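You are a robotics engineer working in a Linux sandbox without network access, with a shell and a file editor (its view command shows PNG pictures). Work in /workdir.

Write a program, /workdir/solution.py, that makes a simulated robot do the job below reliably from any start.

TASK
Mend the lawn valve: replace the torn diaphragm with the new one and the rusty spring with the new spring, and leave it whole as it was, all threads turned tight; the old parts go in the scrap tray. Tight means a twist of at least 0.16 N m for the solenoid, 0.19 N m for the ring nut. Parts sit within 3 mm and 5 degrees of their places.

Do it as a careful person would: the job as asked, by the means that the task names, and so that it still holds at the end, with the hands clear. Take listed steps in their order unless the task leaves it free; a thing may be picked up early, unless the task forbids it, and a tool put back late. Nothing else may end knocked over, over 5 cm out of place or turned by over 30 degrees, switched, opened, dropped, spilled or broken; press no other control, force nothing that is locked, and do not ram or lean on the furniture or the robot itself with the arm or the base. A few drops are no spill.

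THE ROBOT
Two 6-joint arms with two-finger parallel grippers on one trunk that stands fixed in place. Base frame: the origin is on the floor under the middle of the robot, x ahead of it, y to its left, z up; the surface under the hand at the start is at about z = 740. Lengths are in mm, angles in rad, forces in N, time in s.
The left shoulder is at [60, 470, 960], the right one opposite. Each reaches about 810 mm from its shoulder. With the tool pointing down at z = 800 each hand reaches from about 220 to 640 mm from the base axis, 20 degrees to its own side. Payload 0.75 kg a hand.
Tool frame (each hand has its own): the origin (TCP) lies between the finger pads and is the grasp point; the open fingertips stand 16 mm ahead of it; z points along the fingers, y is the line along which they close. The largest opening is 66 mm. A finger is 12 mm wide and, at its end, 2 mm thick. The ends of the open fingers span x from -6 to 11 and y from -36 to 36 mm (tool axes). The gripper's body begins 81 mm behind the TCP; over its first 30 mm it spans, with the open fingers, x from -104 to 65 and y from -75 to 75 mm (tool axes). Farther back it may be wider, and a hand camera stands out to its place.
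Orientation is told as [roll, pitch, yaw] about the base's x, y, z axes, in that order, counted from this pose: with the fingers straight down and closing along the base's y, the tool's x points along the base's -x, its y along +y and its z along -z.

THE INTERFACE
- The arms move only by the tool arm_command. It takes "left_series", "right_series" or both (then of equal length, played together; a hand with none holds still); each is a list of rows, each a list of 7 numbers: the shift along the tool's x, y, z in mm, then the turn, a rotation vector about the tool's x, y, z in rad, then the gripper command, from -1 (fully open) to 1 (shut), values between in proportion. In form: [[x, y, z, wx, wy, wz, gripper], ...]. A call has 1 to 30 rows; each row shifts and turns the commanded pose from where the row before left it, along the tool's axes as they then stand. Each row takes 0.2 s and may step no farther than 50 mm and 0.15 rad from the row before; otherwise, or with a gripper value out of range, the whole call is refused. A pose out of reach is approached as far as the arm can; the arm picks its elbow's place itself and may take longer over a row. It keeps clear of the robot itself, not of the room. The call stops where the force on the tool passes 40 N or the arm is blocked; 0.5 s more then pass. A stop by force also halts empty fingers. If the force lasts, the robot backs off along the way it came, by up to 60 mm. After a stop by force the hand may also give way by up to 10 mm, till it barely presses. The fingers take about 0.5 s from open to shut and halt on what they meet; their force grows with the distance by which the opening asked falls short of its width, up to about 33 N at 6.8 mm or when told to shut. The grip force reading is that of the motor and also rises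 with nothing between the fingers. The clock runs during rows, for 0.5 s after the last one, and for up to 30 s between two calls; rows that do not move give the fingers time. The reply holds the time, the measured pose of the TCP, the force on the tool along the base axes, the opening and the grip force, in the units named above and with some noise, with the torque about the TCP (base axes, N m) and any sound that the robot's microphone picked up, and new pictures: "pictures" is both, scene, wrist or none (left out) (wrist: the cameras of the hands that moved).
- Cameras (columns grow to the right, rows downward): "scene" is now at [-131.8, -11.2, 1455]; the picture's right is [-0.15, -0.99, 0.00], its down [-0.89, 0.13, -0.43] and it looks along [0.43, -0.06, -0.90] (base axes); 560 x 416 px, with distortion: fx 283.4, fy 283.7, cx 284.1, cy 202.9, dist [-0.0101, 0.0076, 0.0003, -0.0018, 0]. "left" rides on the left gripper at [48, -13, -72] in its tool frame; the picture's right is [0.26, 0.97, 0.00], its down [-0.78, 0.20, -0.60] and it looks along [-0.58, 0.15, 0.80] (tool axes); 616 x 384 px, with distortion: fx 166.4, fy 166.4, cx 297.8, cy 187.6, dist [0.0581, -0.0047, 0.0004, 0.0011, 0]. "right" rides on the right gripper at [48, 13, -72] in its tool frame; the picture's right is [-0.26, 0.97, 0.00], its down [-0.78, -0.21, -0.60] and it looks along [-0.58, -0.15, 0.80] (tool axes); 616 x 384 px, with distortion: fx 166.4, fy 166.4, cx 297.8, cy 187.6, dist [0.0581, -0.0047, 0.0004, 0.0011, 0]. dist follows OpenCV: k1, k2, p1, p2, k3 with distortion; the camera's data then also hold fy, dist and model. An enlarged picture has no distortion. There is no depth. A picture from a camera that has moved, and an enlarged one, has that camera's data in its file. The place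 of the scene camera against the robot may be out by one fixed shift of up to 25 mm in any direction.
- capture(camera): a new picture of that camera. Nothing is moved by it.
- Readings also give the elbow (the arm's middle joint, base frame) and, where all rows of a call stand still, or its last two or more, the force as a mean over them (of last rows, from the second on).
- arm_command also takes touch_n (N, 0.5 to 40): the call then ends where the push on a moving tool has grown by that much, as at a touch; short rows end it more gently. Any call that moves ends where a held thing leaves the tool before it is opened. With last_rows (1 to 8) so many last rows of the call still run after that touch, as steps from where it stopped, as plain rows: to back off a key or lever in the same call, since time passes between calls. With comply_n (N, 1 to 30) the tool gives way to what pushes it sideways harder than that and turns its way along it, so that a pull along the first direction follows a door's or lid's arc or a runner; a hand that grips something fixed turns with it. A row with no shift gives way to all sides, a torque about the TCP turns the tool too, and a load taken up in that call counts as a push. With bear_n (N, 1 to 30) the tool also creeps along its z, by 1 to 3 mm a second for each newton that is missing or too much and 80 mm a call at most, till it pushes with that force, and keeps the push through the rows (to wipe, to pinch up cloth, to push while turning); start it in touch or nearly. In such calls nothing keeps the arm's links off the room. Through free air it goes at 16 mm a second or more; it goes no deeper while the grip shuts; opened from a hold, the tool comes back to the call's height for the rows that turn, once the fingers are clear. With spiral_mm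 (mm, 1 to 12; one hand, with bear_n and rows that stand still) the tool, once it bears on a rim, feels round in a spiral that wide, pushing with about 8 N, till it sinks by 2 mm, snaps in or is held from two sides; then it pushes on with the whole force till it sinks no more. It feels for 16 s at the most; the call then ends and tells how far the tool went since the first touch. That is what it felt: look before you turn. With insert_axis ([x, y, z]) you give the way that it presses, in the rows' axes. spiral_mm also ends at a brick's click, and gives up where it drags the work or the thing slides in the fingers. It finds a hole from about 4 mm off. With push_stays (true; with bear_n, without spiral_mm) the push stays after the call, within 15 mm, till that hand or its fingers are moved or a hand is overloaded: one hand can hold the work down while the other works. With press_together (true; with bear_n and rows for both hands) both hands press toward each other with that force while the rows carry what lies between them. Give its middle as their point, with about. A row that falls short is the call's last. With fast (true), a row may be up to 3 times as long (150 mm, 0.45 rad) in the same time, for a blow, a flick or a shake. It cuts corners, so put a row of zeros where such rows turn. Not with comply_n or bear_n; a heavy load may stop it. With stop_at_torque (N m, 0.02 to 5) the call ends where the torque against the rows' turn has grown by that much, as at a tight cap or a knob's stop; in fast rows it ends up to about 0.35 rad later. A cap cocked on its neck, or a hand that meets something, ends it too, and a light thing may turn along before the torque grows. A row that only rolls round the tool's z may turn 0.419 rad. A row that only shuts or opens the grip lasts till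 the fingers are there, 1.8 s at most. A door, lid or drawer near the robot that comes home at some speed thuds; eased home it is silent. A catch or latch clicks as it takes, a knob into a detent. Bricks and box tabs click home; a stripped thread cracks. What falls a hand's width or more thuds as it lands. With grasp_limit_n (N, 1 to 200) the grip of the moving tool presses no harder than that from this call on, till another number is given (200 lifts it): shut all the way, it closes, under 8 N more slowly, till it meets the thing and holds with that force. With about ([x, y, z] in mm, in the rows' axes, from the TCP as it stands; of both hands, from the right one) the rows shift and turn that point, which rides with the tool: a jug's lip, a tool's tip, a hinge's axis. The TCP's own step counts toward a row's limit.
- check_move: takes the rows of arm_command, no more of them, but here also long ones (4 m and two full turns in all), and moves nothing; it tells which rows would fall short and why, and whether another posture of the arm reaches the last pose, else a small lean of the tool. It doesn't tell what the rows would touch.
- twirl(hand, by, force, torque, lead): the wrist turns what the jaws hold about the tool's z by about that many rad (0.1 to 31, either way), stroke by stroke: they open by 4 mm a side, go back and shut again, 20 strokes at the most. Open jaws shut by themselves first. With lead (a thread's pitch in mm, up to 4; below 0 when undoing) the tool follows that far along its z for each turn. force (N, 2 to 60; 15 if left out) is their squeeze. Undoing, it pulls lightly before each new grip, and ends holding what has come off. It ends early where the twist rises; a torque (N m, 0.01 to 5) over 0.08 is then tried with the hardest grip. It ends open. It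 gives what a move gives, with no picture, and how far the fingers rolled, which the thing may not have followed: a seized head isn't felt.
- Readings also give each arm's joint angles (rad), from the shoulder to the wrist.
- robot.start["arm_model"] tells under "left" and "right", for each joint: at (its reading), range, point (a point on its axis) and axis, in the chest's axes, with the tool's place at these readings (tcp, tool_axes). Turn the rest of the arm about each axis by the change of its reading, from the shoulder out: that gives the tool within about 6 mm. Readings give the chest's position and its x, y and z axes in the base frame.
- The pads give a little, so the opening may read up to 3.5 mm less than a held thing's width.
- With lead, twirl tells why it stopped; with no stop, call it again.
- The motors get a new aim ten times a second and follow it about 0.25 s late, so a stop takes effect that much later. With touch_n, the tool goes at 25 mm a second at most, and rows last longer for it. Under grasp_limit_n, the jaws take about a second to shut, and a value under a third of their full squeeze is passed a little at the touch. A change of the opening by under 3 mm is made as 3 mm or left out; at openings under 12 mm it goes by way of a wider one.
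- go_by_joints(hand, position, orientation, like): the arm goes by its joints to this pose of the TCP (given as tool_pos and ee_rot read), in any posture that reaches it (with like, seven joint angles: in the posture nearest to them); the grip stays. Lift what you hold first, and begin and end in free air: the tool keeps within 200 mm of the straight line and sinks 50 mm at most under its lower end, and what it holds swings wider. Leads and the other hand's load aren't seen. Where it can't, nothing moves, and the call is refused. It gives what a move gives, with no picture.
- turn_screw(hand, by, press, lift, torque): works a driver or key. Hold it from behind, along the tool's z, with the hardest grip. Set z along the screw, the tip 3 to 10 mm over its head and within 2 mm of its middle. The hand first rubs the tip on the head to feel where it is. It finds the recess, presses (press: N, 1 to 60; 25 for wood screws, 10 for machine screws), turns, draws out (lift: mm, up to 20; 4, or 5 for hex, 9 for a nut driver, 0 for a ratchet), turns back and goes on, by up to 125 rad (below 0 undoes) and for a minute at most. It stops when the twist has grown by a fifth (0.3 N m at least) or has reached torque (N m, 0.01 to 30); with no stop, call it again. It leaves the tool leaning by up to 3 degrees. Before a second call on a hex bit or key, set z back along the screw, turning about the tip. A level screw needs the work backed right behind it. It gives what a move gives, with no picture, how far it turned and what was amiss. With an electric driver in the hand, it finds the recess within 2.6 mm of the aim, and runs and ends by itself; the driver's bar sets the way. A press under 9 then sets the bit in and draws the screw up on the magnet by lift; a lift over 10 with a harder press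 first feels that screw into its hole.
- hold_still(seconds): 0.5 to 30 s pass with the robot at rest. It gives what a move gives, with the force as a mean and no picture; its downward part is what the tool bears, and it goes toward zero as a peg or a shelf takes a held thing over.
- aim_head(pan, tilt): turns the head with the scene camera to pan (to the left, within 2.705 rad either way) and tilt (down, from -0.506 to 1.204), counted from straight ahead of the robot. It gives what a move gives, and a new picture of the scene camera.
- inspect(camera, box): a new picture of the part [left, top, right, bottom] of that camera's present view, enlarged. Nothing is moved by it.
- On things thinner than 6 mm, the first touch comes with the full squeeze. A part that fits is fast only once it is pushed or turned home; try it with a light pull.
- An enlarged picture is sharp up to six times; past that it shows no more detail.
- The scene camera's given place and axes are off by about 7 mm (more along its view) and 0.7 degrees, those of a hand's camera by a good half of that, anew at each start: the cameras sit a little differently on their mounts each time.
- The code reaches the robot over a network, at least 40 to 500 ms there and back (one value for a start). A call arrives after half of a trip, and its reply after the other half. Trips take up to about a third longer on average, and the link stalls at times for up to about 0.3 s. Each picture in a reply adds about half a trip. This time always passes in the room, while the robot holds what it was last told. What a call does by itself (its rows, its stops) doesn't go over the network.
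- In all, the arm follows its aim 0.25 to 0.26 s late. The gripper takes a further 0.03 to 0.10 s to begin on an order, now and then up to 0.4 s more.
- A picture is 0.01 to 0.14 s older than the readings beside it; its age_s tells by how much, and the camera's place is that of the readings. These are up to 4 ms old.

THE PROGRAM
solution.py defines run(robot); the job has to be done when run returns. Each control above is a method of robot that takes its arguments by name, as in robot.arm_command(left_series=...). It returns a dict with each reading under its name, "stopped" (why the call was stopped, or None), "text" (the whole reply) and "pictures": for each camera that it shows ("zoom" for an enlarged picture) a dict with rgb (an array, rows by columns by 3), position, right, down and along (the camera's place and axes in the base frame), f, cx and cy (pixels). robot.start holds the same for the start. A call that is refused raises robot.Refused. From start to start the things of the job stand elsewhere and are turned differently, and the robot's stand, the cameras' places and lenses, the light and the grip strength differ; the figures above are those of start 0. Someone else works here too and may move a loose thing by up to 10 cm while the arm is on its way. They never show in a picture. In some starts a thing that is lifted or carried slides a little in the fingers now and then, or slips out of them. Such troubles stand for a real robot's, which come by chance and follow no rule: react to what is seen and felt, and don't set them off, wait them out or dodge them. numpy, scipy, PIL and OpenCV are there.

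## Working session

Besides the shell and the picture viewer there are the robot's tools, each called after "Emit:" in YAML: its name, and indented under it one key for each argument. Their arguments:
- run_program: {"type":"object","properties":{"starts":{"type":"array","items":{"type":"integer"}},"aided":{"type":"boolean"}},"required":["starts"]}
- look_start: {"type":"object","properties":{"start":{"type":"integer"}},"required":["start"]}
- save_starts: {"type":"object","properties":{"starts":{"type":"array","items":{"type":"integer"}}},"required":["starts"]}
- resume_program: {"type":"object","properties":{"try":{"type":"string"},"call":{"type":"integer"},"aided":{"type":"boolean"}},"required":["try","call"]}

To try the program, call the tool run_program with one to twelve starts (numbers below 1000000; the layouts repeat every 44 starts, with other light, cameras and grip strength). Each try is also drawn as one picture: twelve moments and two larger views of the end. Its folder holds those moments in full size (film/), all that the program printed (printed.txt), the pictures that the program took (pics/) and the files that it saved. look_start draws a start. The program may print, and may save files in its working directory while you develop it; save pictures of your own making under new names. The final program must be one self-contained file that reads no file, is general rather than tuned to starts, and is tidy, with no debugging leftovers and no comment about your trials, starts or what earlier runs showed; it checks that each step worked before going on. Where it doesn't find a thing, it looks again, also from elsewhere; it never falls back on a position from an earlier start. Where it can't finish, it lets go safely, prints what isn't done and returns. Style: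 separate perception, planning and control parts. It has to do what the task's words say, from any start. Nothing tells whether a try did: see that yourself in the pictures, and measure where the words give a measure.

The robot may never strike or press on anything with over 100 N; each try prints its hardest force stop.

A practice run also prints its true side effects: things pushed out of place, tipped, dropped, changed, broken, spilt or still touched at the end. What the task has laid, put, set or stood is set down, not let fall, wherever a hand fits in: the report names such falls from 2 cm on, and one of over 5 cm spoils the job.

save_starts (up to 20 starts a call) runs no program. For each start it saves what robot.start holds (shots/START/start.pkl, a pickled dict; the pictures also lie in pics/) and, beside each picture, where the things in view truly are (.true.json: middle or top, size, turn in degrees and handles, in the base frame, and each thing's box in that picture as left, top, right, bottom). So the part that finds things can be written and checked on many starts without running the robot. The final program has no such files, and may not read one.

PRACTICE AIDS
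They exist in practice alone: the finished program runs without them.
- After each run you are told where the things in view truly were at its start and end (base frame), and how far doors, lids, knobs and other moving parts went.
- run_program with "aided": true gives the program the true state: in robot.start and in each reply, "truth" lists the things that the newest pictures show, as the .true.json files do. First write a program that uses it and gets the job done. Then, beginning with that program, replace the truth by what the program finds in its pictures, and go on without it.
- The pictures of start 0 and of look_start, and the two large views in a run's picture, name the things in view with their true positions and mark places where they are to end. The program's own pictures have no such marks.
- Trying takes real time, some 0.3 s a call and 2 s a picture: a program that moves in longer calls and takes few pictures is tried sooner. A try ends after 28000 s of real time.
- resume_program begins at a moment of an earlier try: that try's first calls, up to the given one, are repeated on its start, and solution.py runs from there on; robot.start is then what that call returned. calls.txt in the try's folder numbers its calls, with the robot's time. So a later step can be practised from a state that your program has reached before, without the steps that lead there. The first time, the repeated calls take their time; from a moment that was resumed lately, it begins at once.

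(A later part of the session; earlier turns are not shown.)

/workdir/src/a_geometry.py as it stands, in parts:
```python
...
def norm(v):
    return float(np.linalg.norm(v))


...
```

View /tmp/m.png

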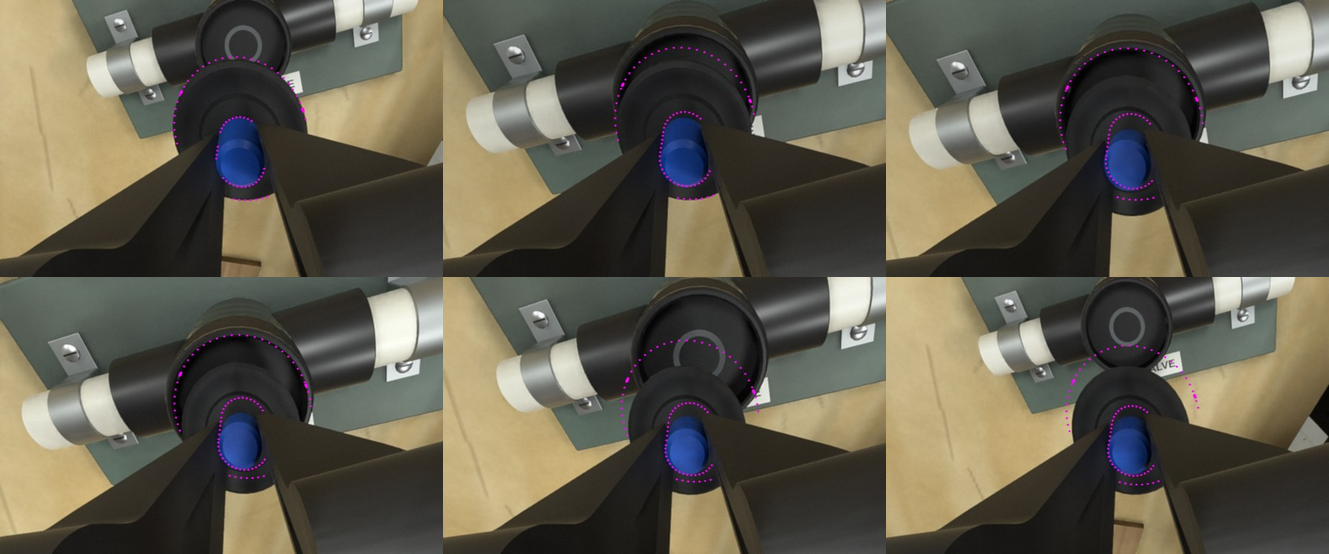

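```bash
cd /workdir && sed -n '/step 7/,$p' runs/039_start30/log.txt | grep -v "orange" | cut -c1-200 | head -64
```

```text
[ 348  448] #### step 7 put in the new spring
[ 348  448] > pick new spring left
[ 349  448]  grasp left (array([362.3, 386.6, 758.6]), 'tilt', array([ 8.5, 41.7]), 'roll 0.1') cost 3.76 1 checks
[ 356  458]  fit_part new spring 2 [357.1 393.1 747.6] d [ 5.1  4.4 -4.3] tilt [25.1 86.8] share 0.86 128 T[357, 394, 750] y71.0 t90
[ 356  458] > pick new spring left
[ 357  458]  grasp left (array([366.7, 390.3, 754.9]), 'tilt', array([10.8, 37.3]), 'roll -0.0') cost 3.97 1 checks
[ 362  465]  fit_part new spring 2 [357.4 393.  747.9] d [ 0.2 -0.1  0.2] tilt [-25.7 -86.5] share 0.81 128 T[357, 394, 750] y71.0 t90
[ 371  477]  gripped left [367.  389.6 754.3] tilt [10.7 36.6] w 20.0 9.6 F [ 3.6 -0.6  0.2] M [0.07, 0.14, -0.03] lag [  1 -21  15  14  -3  21] q6 -0.02
[ 374  480]  fit_held new spring pinch [ 2.5  0.3 10.8] d [-0.4  0.3  0.3] lean -50.1 was -51.6 share 0.74 61 w 20.0 T[355, 396, 926] y73.0 t90
[ 374  480] places new spring [[404, 32], [536, 232], [604, 604], [300, 604]]
[ 374  480] > set_down left  
[ 378  487]  fit_held new spring pinch [ 2.2  0.6 11.2] d [-0.3  0.3  0.4] lean -49.3 was -50.1 share 0.62 58 w 20.0 T[409, 37, 788] y18.0 t178
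[ 387  496]  lowered short 6.0 in 8 calls, off [ 3.4 -5.8]
[ 387  496]   left [400.1  25.9 759.6] tilt [ -0.3 -49.9] w 20.0 10.4 F [-2.2  3.4  2. ] M [0.04, -0.07, 0.06] lag [-1  6 -7  2  9  5] q6 2.11
[ 389  499] > pick new spring left
[ 390  499]  grasp left (array([408.8,  24.8, 764.8]), 'tilt', array([0., 0.]), 'roll 0.1') cost 0.01 1 checks
[ 396  510]  fit_part new spring 2 [411.2  25.7 751. ] d [ 3.8 -0.5 -1.3] tilt [-0.3 -0.4] share 0.84 128 T[413, 29, 752] y18.0 t178
[ 407  522]  settle took 10
[ 408  524]  gripped left [412.5  24.3 762.9] tilt [-0.3  0. ] w 19.2 9.8 F [ 2.8 -2.  -0.7] M [-0.03, -0.08, 0.02] lag [ -1 -20  15   8  -9   8] q6 0.13
[ 411  527]  fit_held new spring pinch [ 2.1 -0.1 10.2] d [ 0.1 -0.1 -0.2] lean -1.1 was 0.3 share 0.83 54 w 19.2 T[410, 31, 917] y18.0 t180
[ 411  527] > insert new spring
[ 413  532]  plate [486.9 121.8 740.8] d [0.1 0.3] yaw 149.5 share 0.99 94 T[488, 124, 775] y-32.0 t0
[ 414  532]  fit_held new spring pinch [ 2.6 -0.2  9.3] d [ 0.5 -0.  -0.9] lean -0.8 was -1.1 share 0.64 55 w 19.2 T[489, 127, 922] y-57.0 t179
[ 416  534]  fit_held new spring pinch [ 3.1 -0.3  8.7] d [ 0.5 -0.1 -0.6] lean -1.1 was -0.8 share 0.69 54 w 19.2 T[492, 122, 849] y-58.0 t179
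[ 417  534]  plate [486.5 121.3 740.8] d [-0.3 -0.5] yaw 149.6 share 1.00 73 T[488, 124, 775] y-32.0 t0
[ 430  548]  lowered short -1.7 in 12 calls, off [-0.3 -1.3]
[ 430  548]   left [484.8 117.4 823.8] tilt [-1.   0.1] w 19.2 10.2 F [ 1.7 -1.3  3.9] M [0.02, 0.1, -0.05] lag [-5 -5 17 10 -6 15] q6 -1.42
[ 432  552] > find_in_valve new spring
[ 434  553]  plate [486.8 121.6 740.8] d [0.3 0.3] yaw 149.7 share 1.00 69 T[488, 124, 775] y-32.0 t0
[ 437  555]  seated new spring miss [-0.  -0.4  4.2] share 0.27 128 T[487, 123, 822] y-51.0 t169 T[488, 124, 775] y-32.0 t0
[ 437  555]  fit_part new spring 2 [484.3 117.5 828.4] d [-2.5 -4.2  4.2] tilt [-40.3 -78.8] share 0.44 128 T[487, 123, 822] y-51.0 t169
[ 437  555] > lookouts 
[ 442  559] fit_part new spring 1 [ 308.2 -121.7  750.6] d [-5.8  8.3 -1.6] tilt [ 75.  -18.1] share 0.44 64 T[487, 123, 822] y-51.0 t169
[ 443  559] fit_part new spring 1 [ 304.3 -114.8  737.4] d [-21.7 -10.8 -14.9] tilt [ 55.  -95.1] share 0.41 64 T[487, 123, 822] y-51.0 t169
[ 444  559] fit_part new spring 1 [542.  305.8 751.7] d [-4.  -4.2 -0.5] tilt [0. 0.] share 0.30 64 T[487, 123, 822] y-51.0 t169
[ 447  563] fit_part new spring 1 [381.5 639.5 750.4] d [-12.5  -6.5  -1.9] tilt [ 32.2 -70.6] share 0.45 64 T[487, 123, 822] y-51.0 t169
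[ 448  563] fit_part new spring 1 [564.6 719.4 743.4] d [-5.4 -6.6 -8.9] tilt [-14.8  91.3] share 0.61 64 T[487, 123, 822] y-51.0 t169
[ 449  563] fit_part new spring 1 [473.2 663.6 762.5] d [ 1.2 15.6 10.2] tilt [-5.9  1.6] share 0.30 64 T[487, 123, 822] y-51.0 t169
[ 452  568] fit_part new spring 1 [306.1 -99.1 752.9] d [ 0.1 -3.1  0.6] tilt [-41.3 -84.5] share 0.74 34 T[487, 123, 822] y-51.0 t169
[ 452  568] > pick new spring left
[ 454  575]  grasp right (array([ 314.5, -103.2,  761. ]), 'tilt', array([15.1, 30.9]), 'roll -1.4') cost 3.66 2 checks
[ 460  584]  fit_part new spring 2 [299.9 -98.3 757.6] d [-6.1  0.8  4.7] tilt [-29.1 -76.1] share 0.36 128 T[487, 123, 822] y-51.0 t169
[ 460  584] > lookouts 
[ 465  591] fit_part new spring 1 [558.3 208.7 742.3] d [-9.7 -7.3 -9.9] tilt [-7.5 11.5] share 0.66 64 T[487, 123, 822] y-51.0 t169
[ 466  591] fit_part new spring 1 [ 306.7 -117.9  760.8] d [2.7 4.1 8.5] tilt [-75.  -18.2] share 0.56 64 T[487, 123, 822] y-51.0 t169
[ 467  591] fit_part new spring 1 [293.4 -89.9 746.1] d [-12.6  -1.9  -6.2] tilt [6.  3.6] share 0.55 64 T[487, 123, 822] y-51.0 t169
[ 470  594] fit_part new spring 1 [302.4 278.7 748.5] d [ 6.4 18.7 -3.8] tilt [-104.5  -13.6] share 0.47 64 T[487, 123, 822] y-51.0 t169
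[ 471  594] fit_part new spring 1 [213.9 520.  749.6] d [ 7.9 -2.  -2.6] tilt [ -6.8 -69.1] share 0.39 64 T[487, 123, 822] y-51.0 t169
[ 472  594] fit_part new spring 1 [212.3 -18.2 754.5] d [-1.7  1.8  2.2] tilt [-21.9 -93.7] share 0.31 64 T[487, 123, 822] y-51.0 t169
[ 475  600] fit_part new spring 1 [ 486.  -431.1  756.7] d [ -8.  -11.1   4.5] tilt [-69.   62.4] share 0.53 64 T[487, 123, 822] y-51.0 t169
[ 475  600] > pick new spring left
[ 476  600]  grasp right (array([ 492.9, -423.5,  763.6]), 'tilt', array([-30.8,  27.8]), 'roll 0.7') cost 3.61 1 checks
[ 482  614]  fit_part new spring 2 [ 492.5 -429.2  754.6] d [ 6.5  1.9 -2.1] tilt [ 44.5 -72.8] share 0.41 128 T[487, 123, 822] y-51.0 t169
[ 482  614] > lookouts 
[ 487  620] fit_part new spring 1 [ 618.2 -459.7  749.4] d [-5.8 12.3 -2.9] tilt [ 84.1 -22.6] share 0.39 64 T[487, 123, 822] y-51.0 t169
[ 488  620] fit_part new spring 1 [ 697.9 -483.9  752. ] d [-2.1 -3.9 -0.3] tilt [ 19.4 -53.7] share 0.45 64 T[487, 123, 822] y-51.0 t169
[ 489  620] fit_part new spring 1 [ 722.  -571.1  742.9] d [-14.  -15.1  -9.4] tilt [ 88.7 -19. ] share 0.24 25 T[487, 123, 822] y-51.0 t169
[ 492  624] fit_part new spring 1 [ 618.2 -471.2  748.7] d [ 2.2 -5.2 -3.6] tilt [ 48.2 -81.3] share 0.41 64 T[487, 123, 822] y-51.0 t169
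[ 493  624] fit_part new spring 1 [ 674.6 -462.   746.5] d [ -5.4 -14.   -5.8] tilt [ -3.4 -26.5] share 0.80 45 T[487, 123, 822] y-51.0 t169
[ 494  624] fit_part new spring 1 [ 425.8 -547.   752.7] d [5.8 3.  0.4] tilt [ 87.8 -19.7] share 0.12 57 T[487, 123, 822] y-51.0 t169
[ 497  629] fit_part new spring 1 [ 616.  -459.3  749.2] d [ 2.  10.7 -3.1] tilt [ 85.8 -19.3] share 0.45 64 T[487, 123, 822] y-51.0 t169
[ 498  629] fit_part new spring 1 [ 505.5 -426.1  790.3] d [-16.5   3.9  38.1] tilt [-0.  -0.1] share 0.73 64 T[487, 123, 822] y-51.0 t169
[ 499  629] fit_part new spring 1 [ 488.3 -430.   743.6] d [-1.7 -4.  -8.6] tilt [-0.1  0. ] share 0.55 64 T[487, 123, 822] y-51.0 t169
[ 505  637] fit_part new spring 1 [ 318.6 -126.7  747.3] d [ 6.6 -0.7 -5. ] tilt [ 18.8 117.5] share 0.55 64 T[487, 123, 822] y-51.0 t169
```

```bash
cd /workdir && cat > dev/held.py <<'EOF'
import re,glob,sys,numpy as np
for f in sorted(glob.glob('runs/%s_start*/log.txt'%sys.argv[1])):
    first=True
    for l in open(f):
        if 'gripped' in l: first=True
        m=re.search(r'fit_held (.*) pinch \[(.*?)\] d \[(.*?)\] lean (\S+) was (\S+) share (\S+)',l)
        if m:
            d=np.array(m[3].split(),float)
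            if not first and (np.linalg.norm(d)>1.6 or abs(float(m[4])-float(m[5]))>3) and 'start26' not in f: print(f[5:-8],l[:6],m[1],m[2],'d',m[3],m[4],m[5],m[6],l[l.rfind('T['):].strip())
            first=False
EOF
python3 dev/held.py 039
```

```text
039_start2 [ 258  torn diaphragm -0.1 -0.1 14.4 d  1.4  0.5 -2.1 0.8 1.3 0.94 T[301, 44, 792] y-151.0 t2
039_start39 [ 410  new spring  4.  -0.8  7.7 d  1.1 -0.3 -1.7 0.7 1.2 0.67 T[285, 92, 847] y-11.0 t2
039_start4 [ 312  new diaphragm -0.6 -0.2 13.8 d -1.3 -0.2  2.5 0.6 -1.2 0.58 T[464, 131, 840] y141.0 t1
039_start43 [ 230  torn diaphragm  1.4 -0.  15.2 d  1.  -0.3 -2.  1.5 3.3 1.00 T[364, -355, 793] y-80.0 t2
039_start43 [ 435  new spring  6.1  1.  12.2 d  0.7  0.3 -0.7 -2.6 1.2 0.71 T[414, -35, 846] y110.0 t2
039_start43 [ 452  new spring  6.8  0.9 11.6 d  0.7 -0.1 -0.6 -8.4 -2.6 0.82 T[413, -39, 844] y118.0 t9
039_start43 [ 489  new spring 2.8 1.1 7.7 d  1.2  0.4 -1.3 -1.1 3.3 0.78 T[413, -34, 848] y119.0 t2
039_start43 [ 514  new spring 2.4 1.  7.3 d  0.3  0.1 -0.4 -5.8 -2.4 0.68 T[412, -39, 840] y121.0 t6
039_start5 [ 223  torn diaphragm  0.5  0.  12.6 d  1.   0.3 -1.6 4.2 5.2 0.94 T[324, -25, 786] y-144.0 t1
039_start6 [ 308  torn diaphragm  1.9  0.2 15.3 d -0.2  0.1  2.1 -2.8 0.3 0.86 T[352, -234, 783] y15.0 t0
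039_start9 [ 329  torn diaphragm  0.8 -0.1 11.  d  0.3  0.7 -1.5 -1.7 -0.1 0.97 T[336, -320, 791] y-89.0 t1
```

```bash
cd /workdir && ls && wc -l src/*.py dev/*.py && cat build.sh
```

```text
__pycache__
build.sh
dev
mont.py
pics
runs
shots
solution.py
src
start0
tools_list.py
truthlib.py
view
   118 src/a_geometry.py
   257 src/b_fit.py
   170 src/c_shapes.py
   175 src/d_find.py
   396 src/e_control.py
   172 src/f_plan.py
   636 src/g_job.py
    13 dev/an1.py
    10 dev/an10.py
    19 dev/an11.py
    11 dev/an12.py
    29 dev/an13.py
    15 dev/an14.py
    11 dev/an15.py
    10 dev/an16.py
    10 dev/an17.py
    28 dev/an18.py
     7 dev/an19.py
    51 dev/an2.py
    14 dev/an20.py
    20 dev/an21.py
    14 dev/an22.py
    10 dev/an23.py
     9 dev/an3.py
    35 dev/an4.py
    38 dev/an5.py
    25 dev/an6.py
     7 dev/an7.py
    10 dev/an8.py
    16 dev/an9.py
    42 dev/base.py
   125 dev/dbg.py
    21 dev/e1.py
    11 dev/e10.py
    24 dev/e11.py
    23 dev/e12.py
    17 dev/e13.py
     8 dev/e14.py
    19 dev/e2.py
    15 dev/e3.py
    27 dev/e4.py
    20 dev/e5.py
    21 dev/e6.py
    30 dev/e7.py
    23 dev/e8.py
    25 dev/e9.py
   495 dev/g_job_030.py
    10 dev/held.py
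    23 dev/kin.py
    61 dev/lib.py
    21 dev/off.py
     2 dev/r0.py
     6 dev/sub.py
    14 dev/t1.py
    19 dev/t2.py
    15 dev/viz.py
     4 dev/x1.py
  3457 total
#!/bin/bash
cd /workdir; cat src/*.py dev/dbg.py "$@" > solution.py; python3 -m py_compile solution.py
```

```bash
cd /workdir && cat src/a_geometry.py src/b_fit.py
```

```text
"""Mend a lawn valve: swap its diaphragm and spring, close it tight, scrap the old parts."""
import copy
from collections import namedtuple
from contextlib import suppress
from functools import partial

import cv2
import numpy as np
from scipy.spatial.transform import Rotation

# ======================================================================== geometry
# Lengths are in mm, angles in rad.

UP = np.array([0.0, 0.0, 1.0])
TOOL_DOWN = np.diag([-1.0, 1.0, -1.0])


def turn(vector):
    return Rotation.from_rotvec(vector).as_matrix()


def turn_vector(matrix):
    return Rotation.from_matrix(matrix).as_rotvec()


def unit(v):
    v = np.asarray(v, float)
    return v / np.maximum(np.linalg.norm(v, axis=-1, keepdims=True), 1e-12)


def norm(v):
    return float(np.linalg.norm(v))


def angle_between(a, b):
    return float(np.arccos(np.clip(unit(a) @ unit(b), -1, 1)))


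def swing(a, b):
    """The smallest rotation that takes direction a to direction b."""
    return turn(unit(np.cross(a, b)) * angle_between(a, b))


def wrap(angle, period=2 * np.pi):
    return (angle + period / 2) % period - period / 2


def heading(angle):
    return np.array([np.cos(angle), np.sin(angle), 0.0])


def pointing_down(yaw):
    return turn(UP * yaw) @ TOOL_DOWN


def ramp(value, start, end):
    return np.clip((value - start) / (end - start), 0, 1)


def corners(middle, half):
    return middle + np.array([[x, y, z] for x in (-1, 1) for y in (-1, 1) for z in (-1, 1)]) * half


def at_height(place, z):
    return np.array([place[0], place[1], z], float)


def apart(a, b):
    """Distance on the level."""
    return np.linalg.norm((np.asarray(a) - b)[..., :2], axis=-1)


def tipped(tilt, toward):
    """Axes whose z leans toward a heading and whose y stays level."""
    return turn(UP * toward) @ turn([0, tilt, 0])


class Pose:
    """A place p with axes R (columns)."""

    def __init__(self, p, R=None):
        self.p = np.array(p, float)
        self.R = np.eye(3) if R is None else np.array(R, float)

    def __matmul__(self, other):
        return Pose(self.at(other.p), self.R @ other.R)

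    def at(self, points):
        return np.asarray(points, float) @ self.R.T + self.p

    def local(self, points):
        return (np.asarray(points, float) - self.p) @ self.R

    def inverse(self):
        return Pose(-self.p @ self.R, self.R.T)

    def shifted(self, by):
        return Pose(self.p + by, self.R)

    @property
    def axis(self):
        return self.R[:, 2]

    @property
    def yaw(self):
        return float(np.arctan2(self.R[1, 0], self.R[0, 0]))

    @property
    def tilt(self):
        return angle_between(self.axis, UP)


def rolled(angle):
    return Pose(np.zeros(3), turn(UP * angle))


def upright(pose):
    return Pose(pose.p, turn(UP * pose.yaw))


# ======================================================================== perception: pictures and edge fitting

# Colour weights whose sum falls where an edge is crossed outward; ANY takes whatever contrast there is.
RED = (1.0, -0.5, -0.5)
GREEN = (-0.5, 1.0, -0.5)
BLUE = (-0.5, -0.5, 1.0)
DARK = (-0.4, -0.4, -0.2)
LIGHT = (0.3, 0.4, 0.3)
NOT_WOOD = (-0.9, -0.3, 0.6)
ANY = (0.0, 0.0, 0.0)

Edges = namedtuple('Edges', 'points tangents outward cues')
Fit = namedtuple('Fit', 'pose share count')


class View:
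    """A picture with its camera's pose (axes: right, down, along) and the things known to block its sight."""

    def __init__(self, picture, camera=None):
        self.rgb = np.ascontiguousarray(picture['rgb'])
        self.smooth = cv2.GaussianBlur(self.rgb.astype(np.float32), (0, 0), 0.9)
        self.camera = camera or camera_pose(picture)
        self.f = picture['f']
        self.matrix = np.array([[self.f, 0, picture['cx']], [0, picture.get('fy', self.f), picture['cy']], [0, 0, 1.0]])
        self.dist = np.array(picture.get('dist', np.zeros(5)), float)
        self.size = np.array(self.rgb.shape[1::-1])
        self.blockers = []

    def in_axes_of(self, pose):
        view, back = copy.copy(self), pose.inverse()
        view.camera, view.blockers = back @ self.camera, [hull.placed(back) for hull in self.blockers]
        return view

    def hues(self):
        """The view without its light and shade, so that the edge of a shadow does not show."""
        view, light = copy.copy(self), self.smooth.mean(2, keepdims=True)
        view.smooth = 270 * (self.smooth - light) / (light + 40)
        return view

    def wires(self, place):
        """The view, showing light wherever it has the fine stripes that a coil of bright wire at this place makes."""
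        scale = min(float(self.pixels_per_mm(place)), 20.0)
        grey = np.log(cv2.GaussianBlur(self.rgb.astype(np.float32).mean(2), (0, 0), max(0.7, 0.15 * scale)) + 15)
        slope = np.hypot(cv2.Sobel(grey, -1, 1, 0), cv2.Sobel(grey, -1, 0, 1)) * scale / 8
        slope = cv2.morphologyEx(slope, cv2.MORPH_CLOSE, disc(scale))
        slope = cv2.morphologyEx(slope, cv2.MORPH_OPEN, disc(1.25 * scale))
        view = copy.copy(self)
        view.smooth = cv2.GaussianBlur(np.dstack([255 * np.tanh((slope / 0.28) ** 2)] * 3), (0, 0), 1.2)
        return view

    def project(self, points):
        local = self.camera.local(points)
        xy = local[..., :2] / np.maximum(local[..., 2:], 1e-3)
        if self.dist.any():
            k1, k2, p1, p2, _ = self.dist
            x, y = xy[..., 0], xy[..., 1]
            r2 = np.minimum(x * x + y * y, 6.0)
            gain = 1 + k1 * r2 + k2 * r2 * r2
            xy = np.stack([x * gain + 2 * p1 * x * y + p2 * (r2 + 2 * x * x),
                           y * gain + 2 * p2 * x * y + p1 * (r2 + 2 * y * y)], -1)
        return xy * self.matrix[[0, 1], [0, 1]] + self.matrix[:2, 2]

    def pixels_per_mm(self, points):
        return self.f / np.maximum(self.camera.local(points)[..., 2], 1.0)

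    def sees(self, points, border=3):
        pixels = self.project(points)
        clear = (pixels > border).all(-1) & (pixels < self.size - 1 - border).all(-1)
        clear &= self.camera.local(points)[..., 2] > 10
        for blocker in self.blockers:
            clear &= ~blocker.hides(self.camera.p, points)
        return clear

    def sample(self, pixels, image=None):
        flat = np.asarray(pixels, np.float32).reshape(-1, 2)
        padded = np.resize(flat, ((len(flat) + 255) // 256, 256, 2))
        values = cv2.remap(self.smooth if image is None else image, padded, None, cv2.INTER_LINEAR,
                           borderMode=cv2.BORDER_REPLICATE)
        tail = values.shape[2:]
        return values.reshape((-1,) + tail)[:len(flat)].reshape(np.shape(pixels)[:-1] + tail)


def disc(radius):
    return cv2.getStructuringElement(cv2.MORPH_ELLIPSE, (2 * max(int(radius), 1) + 1,) * 2)


def camera_pose(picture):
    u, _, v = np.linalg.svd(np.array([picture['right'], picture['down'], picture['along']], float).T)
    return Pose(picture['position'], u @ v)


class Hull:
    """A convex body, n . x <= d for each face, that hides what lies behind it."""

    def __init__(self, normals, offsets):
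        self.normals, self.offsets = np.array(normals, float), np.array(offsets, float)

    def placed(self, pose):
        normals = self.normals @ pose.R.T
        return Hull(normals, self.offsets + normals @ pose.p)

    def gap(self, points):
        return float((points @ self.normals.T - self.offsets).max(-1).min())

    def hides(self, eye, points):
        rate = (np.asarray(points) - eye) @ self.normals.T
        rate = np.where(np.abs(rate) < 1e-9, 1e-9, rate)
        cut = (self.offsets - self.normals @ eye) / rate
        enter = np.where(rate < 0, cut, 0).max(-1).clip(min=0)
        leave = np.where(rate > 0, cut, 1).min(-1).clip(max=1)
        return enter < leave


def drum(radius, low, high):
    sides = [heading(a) for a in np.arange(20) * np.pi / 10]
    return Hull(sides + [UP, -UP], [radius] * 20 + [high, -low])


def block(low, high):
    return Hull(np.vstack([np.eye(3), -np.eye(3)]), np.r_[high, -np.array(low, float)])


def line_edge(a, b, outward, cue, count):
    a, b = np.array(a, float), np.array(b, float)
    points = a + np.outer((np.arange(count) + 0.5) / count, b - a)
    return Edges(points, *(np.tile(v, (count, 1)) for v in (unit(b - a), np.array(outward, float), cue)))


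def ring_edge(radius, z, cue, count=48, eye=None, side=0):
    """A level circle; side 1 keeps the half of it that a drum of this radius turns to the eye, -1 the other half."""
    angles = (np.arange(count) + 0.5) * 2 * np.pi / count
    radial = np.stack([np.cos(angles), np.sin(angles), 0 * angles], 1)
    if side:
        radial = radial[side * (radial @ eye - radius) > 0]
    return Edges(radial * radius + UP * z, np.cross(UP, radial), radial, np.tile(cue, (len(radial), 1)))


def wall_edges(radius, low, high, cue, eye, count=8):
    """The two outlines of an upright drum."""
    spread = np.arccos(min(radius / max(norm(eye[:2]), 1e-6), 1.0))
    if spread < 0.3:
        return []
    sides = [heading(np.arctan2(eye[1], eye[0]) + s * spread) for s in (-1, 1)]
    return [line_edge(n * radius + UP * low, n * radius + UP * high, n, cue, count) for n in sides]


def drum_edges(radius, low, high, cue, eye, count=48):
    """The outline of an upright drum."""
    pieces = wall_edges(radius, low, high, cue, eye, count // 6)
    for z, end in ((low, -1), (high, 1)):
        ring = ring_edge(radius, z, cue, count, eye, -1 if end * (eye[2] - z) > 0 else 1)
        pieces.append(ring._replace(outward=ring.outward + end * UP))
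    return pieces


def joined(pieces, eye, hulls=()):
    """Edge pieces as one set, without the points that the given bodies hide."""
    edges = Edges(*(np.concatenate(column) for column in zip(*pieces)))
    keep = np.ones(len(edges.points), bool)
    for hull in hulls:
        keep &= ~hull.hides(eye, edges.points)
    return Edges(*(column[keep] for column in edges))


def trace(view, shape, pose):
    """The shape's visible edge points (in its own axes) with their pixels, outward picture normals and cues."""
    edges = shape(pose.local(view.camera.p))
    edges = Edges(*(column[view.sees(pose.at(edges.points))] for column in edges))
    pixels = view.project(pose.at(edges.points))
    along = unit(view.project(pose.at(edges.points + 0.1 * edges.tangents)) - pixels)
    normals = np.stack([along[:, 1], -along[:, 0]], 1)
    outward = view.project(pose.at(edges.points + 0.1 * edges.outward)) - pixels
    normals *= np.where((normals * outward).sum(1) < 0, -1, 1)[:, None]
    return edges.points, pixels, normals, edges.cues


def contrast(step, cues):
    """How well a colour step (inside minus outside) answers its cue."""
    signed = (step * cues).sum(-1)
    return np.where(np.any(cues != 0, -1), signed, 0.6 * np.linalg.norm(step, axis=-1))


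def find_edges(view, pixels, normals, cues, reach):
    """For each point, the offset along its normal (within reach, px) of the best edge, and that edge's strength."""
    half = int(np.ceil(reach.max())) + 2
    offsets = np.arange(-half, half + 1.0)
    line = pixels[:, None] + offsets[:, None] * normals[:, None]
    beside = 1.2 * normals[:, None, ::-1] * [1, -1]
    profile = (view.sample(line) + view.sample(line + beside) + view.sample(line - beside)) / 3
    strength = contrast(profile[:, :-2] - profile[:, 2:], cues[:, None])
    before, here, after = strength[:, :-2], strength[:, 1:-1], strength[:, 2:]
    offsets = offsets[2:-2]
    peak = (here >= before) & (here > after) & (here > 0) & (np.abs(offsets) <= reach[:, None])
    score = np.where(peak, np.sqrt(here.clip(min=0)) * np.exp(-0.7 * (offsets / reach[:, None]) ** 2), 0)
    rows, best = np.arange(len(pixels)), score.argmax(1)
    bend = (before - 2 * here + after)[rows, best].clip(max=-1e-6)
    fine = (0.5 * (before - after)[rows, best] / bend).clip(-0.5, 0.5)
    return offsets[best] + fine, np.where(score[rows, best] > 0, here[rows, best], 0)


def slide(view, shape, pose, reach):
    """The pose moved across the line of sight, by up to reach, to where the shape's edges have most contrast."""
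    points, pixels, normals, cues = trace(view, shape, pose)
    if len(points) < 8:
        return pose
    middle = pose.at(points.mean(0))
    scale = float(view.pixels_per_mm(middle))
    stride = max(1.5, reach * scale / 14)
    grid = np.arange(-14, 15)[np.abs(np.arange(-14, 15)) * stride <= reach * scale + 1] * stride
    shifts = np.stack(np.meshgrid(grid, grid), -1).reshape(-1, 2)
    image = cv2.GaussianBlur(view.smooth, (0, 0), 0.5 * stride)
    moved = pixels + shifts[:, None]
    step = view.sample(moved - stride * normals, image) - view.sample(moved + stride * normals, image)
    score = np.tanh(contrast(step, cues) / 40).mean(1)
    best = shifts[np.argmax(score - 0.03 * np.linalg.norm(shifts, axis=1) / (reach * scale))]
    return pose.shifted(view.camera.R[:, :2] @ best / scale)


def fit(views, shape, pose, windows, shift=10.0, lean=0.1, spin=1e-4):
    """Fit a shape's pose to the edges in some pictures, searching within each of the windows (mm) in turn.

    shift, lean and spin tell how well the given pose is known. The share is that of edge points which agree."""
    prior = 1 / np.r_[np.broadcast_to(shift, 3), np.broadcast_to(lean, 2), spin]
    first, state = pose, np.zeros(6)

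    def moved(s):
        return Pose(first.p + s[:3], first.R @ turn(s[3:]))

    def misses(s):
        at = moved(s).at
        return np.concatenate([((view.project(at(points)) - found) * normals).sum(1) for view, points, found, normals in sights])

    share, count = 0.0, 0
    for window in windows:
        sights, measures = [], []
        for view in views:
            points, pixels, normals, cues = trace(view, shape, moved(state))
            if len(points) >= 8:
                scale = view.pixels_per_mm(moved(state).at(points))
                reach = (window * scale).clip(2.5, 60)
                offset, strength = find_edges(view, pixels, normals, cues, reach)
                sights.append((view, points, pixels + offset[:, None] * normals, normals))
                measures.append([scale, reach, (strength / 12).clip(0, 1) * (strength > 3)])
        if not sights:
            return Fit(moved(state), 0.0, 0)
        scale, reach, trust = np.hstack(measures)
        for spread in (1.0, 0.6, 0.35, 0.2, 0.2):
            miss = misses(state)
            slope = np.stack([(misses(state + d) - miss) / d.sum() for d in np.diag([0.01] * 3 + [1e-4] * 3)], 1)
            weight = trust / (1 + (miss / np.maximum(spread * reach, 0.7)) ** 2) ** 2
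            normal = slope.T @ (slope * weight[:, None]) + np.diag(prior ** 2)
            state = state - np.linalg.solve(normal, slope.T @ (weight * miss) + prior ** 2 * state)
        agree = (np.abs(misses(state)) < np.maximum(1.2, max(0.5, 0.65 * window) * scale)) & (trust > 0)
        share, count = float(agree.mean()), len(agree)
    return Fit(moved(state), share, count)
```

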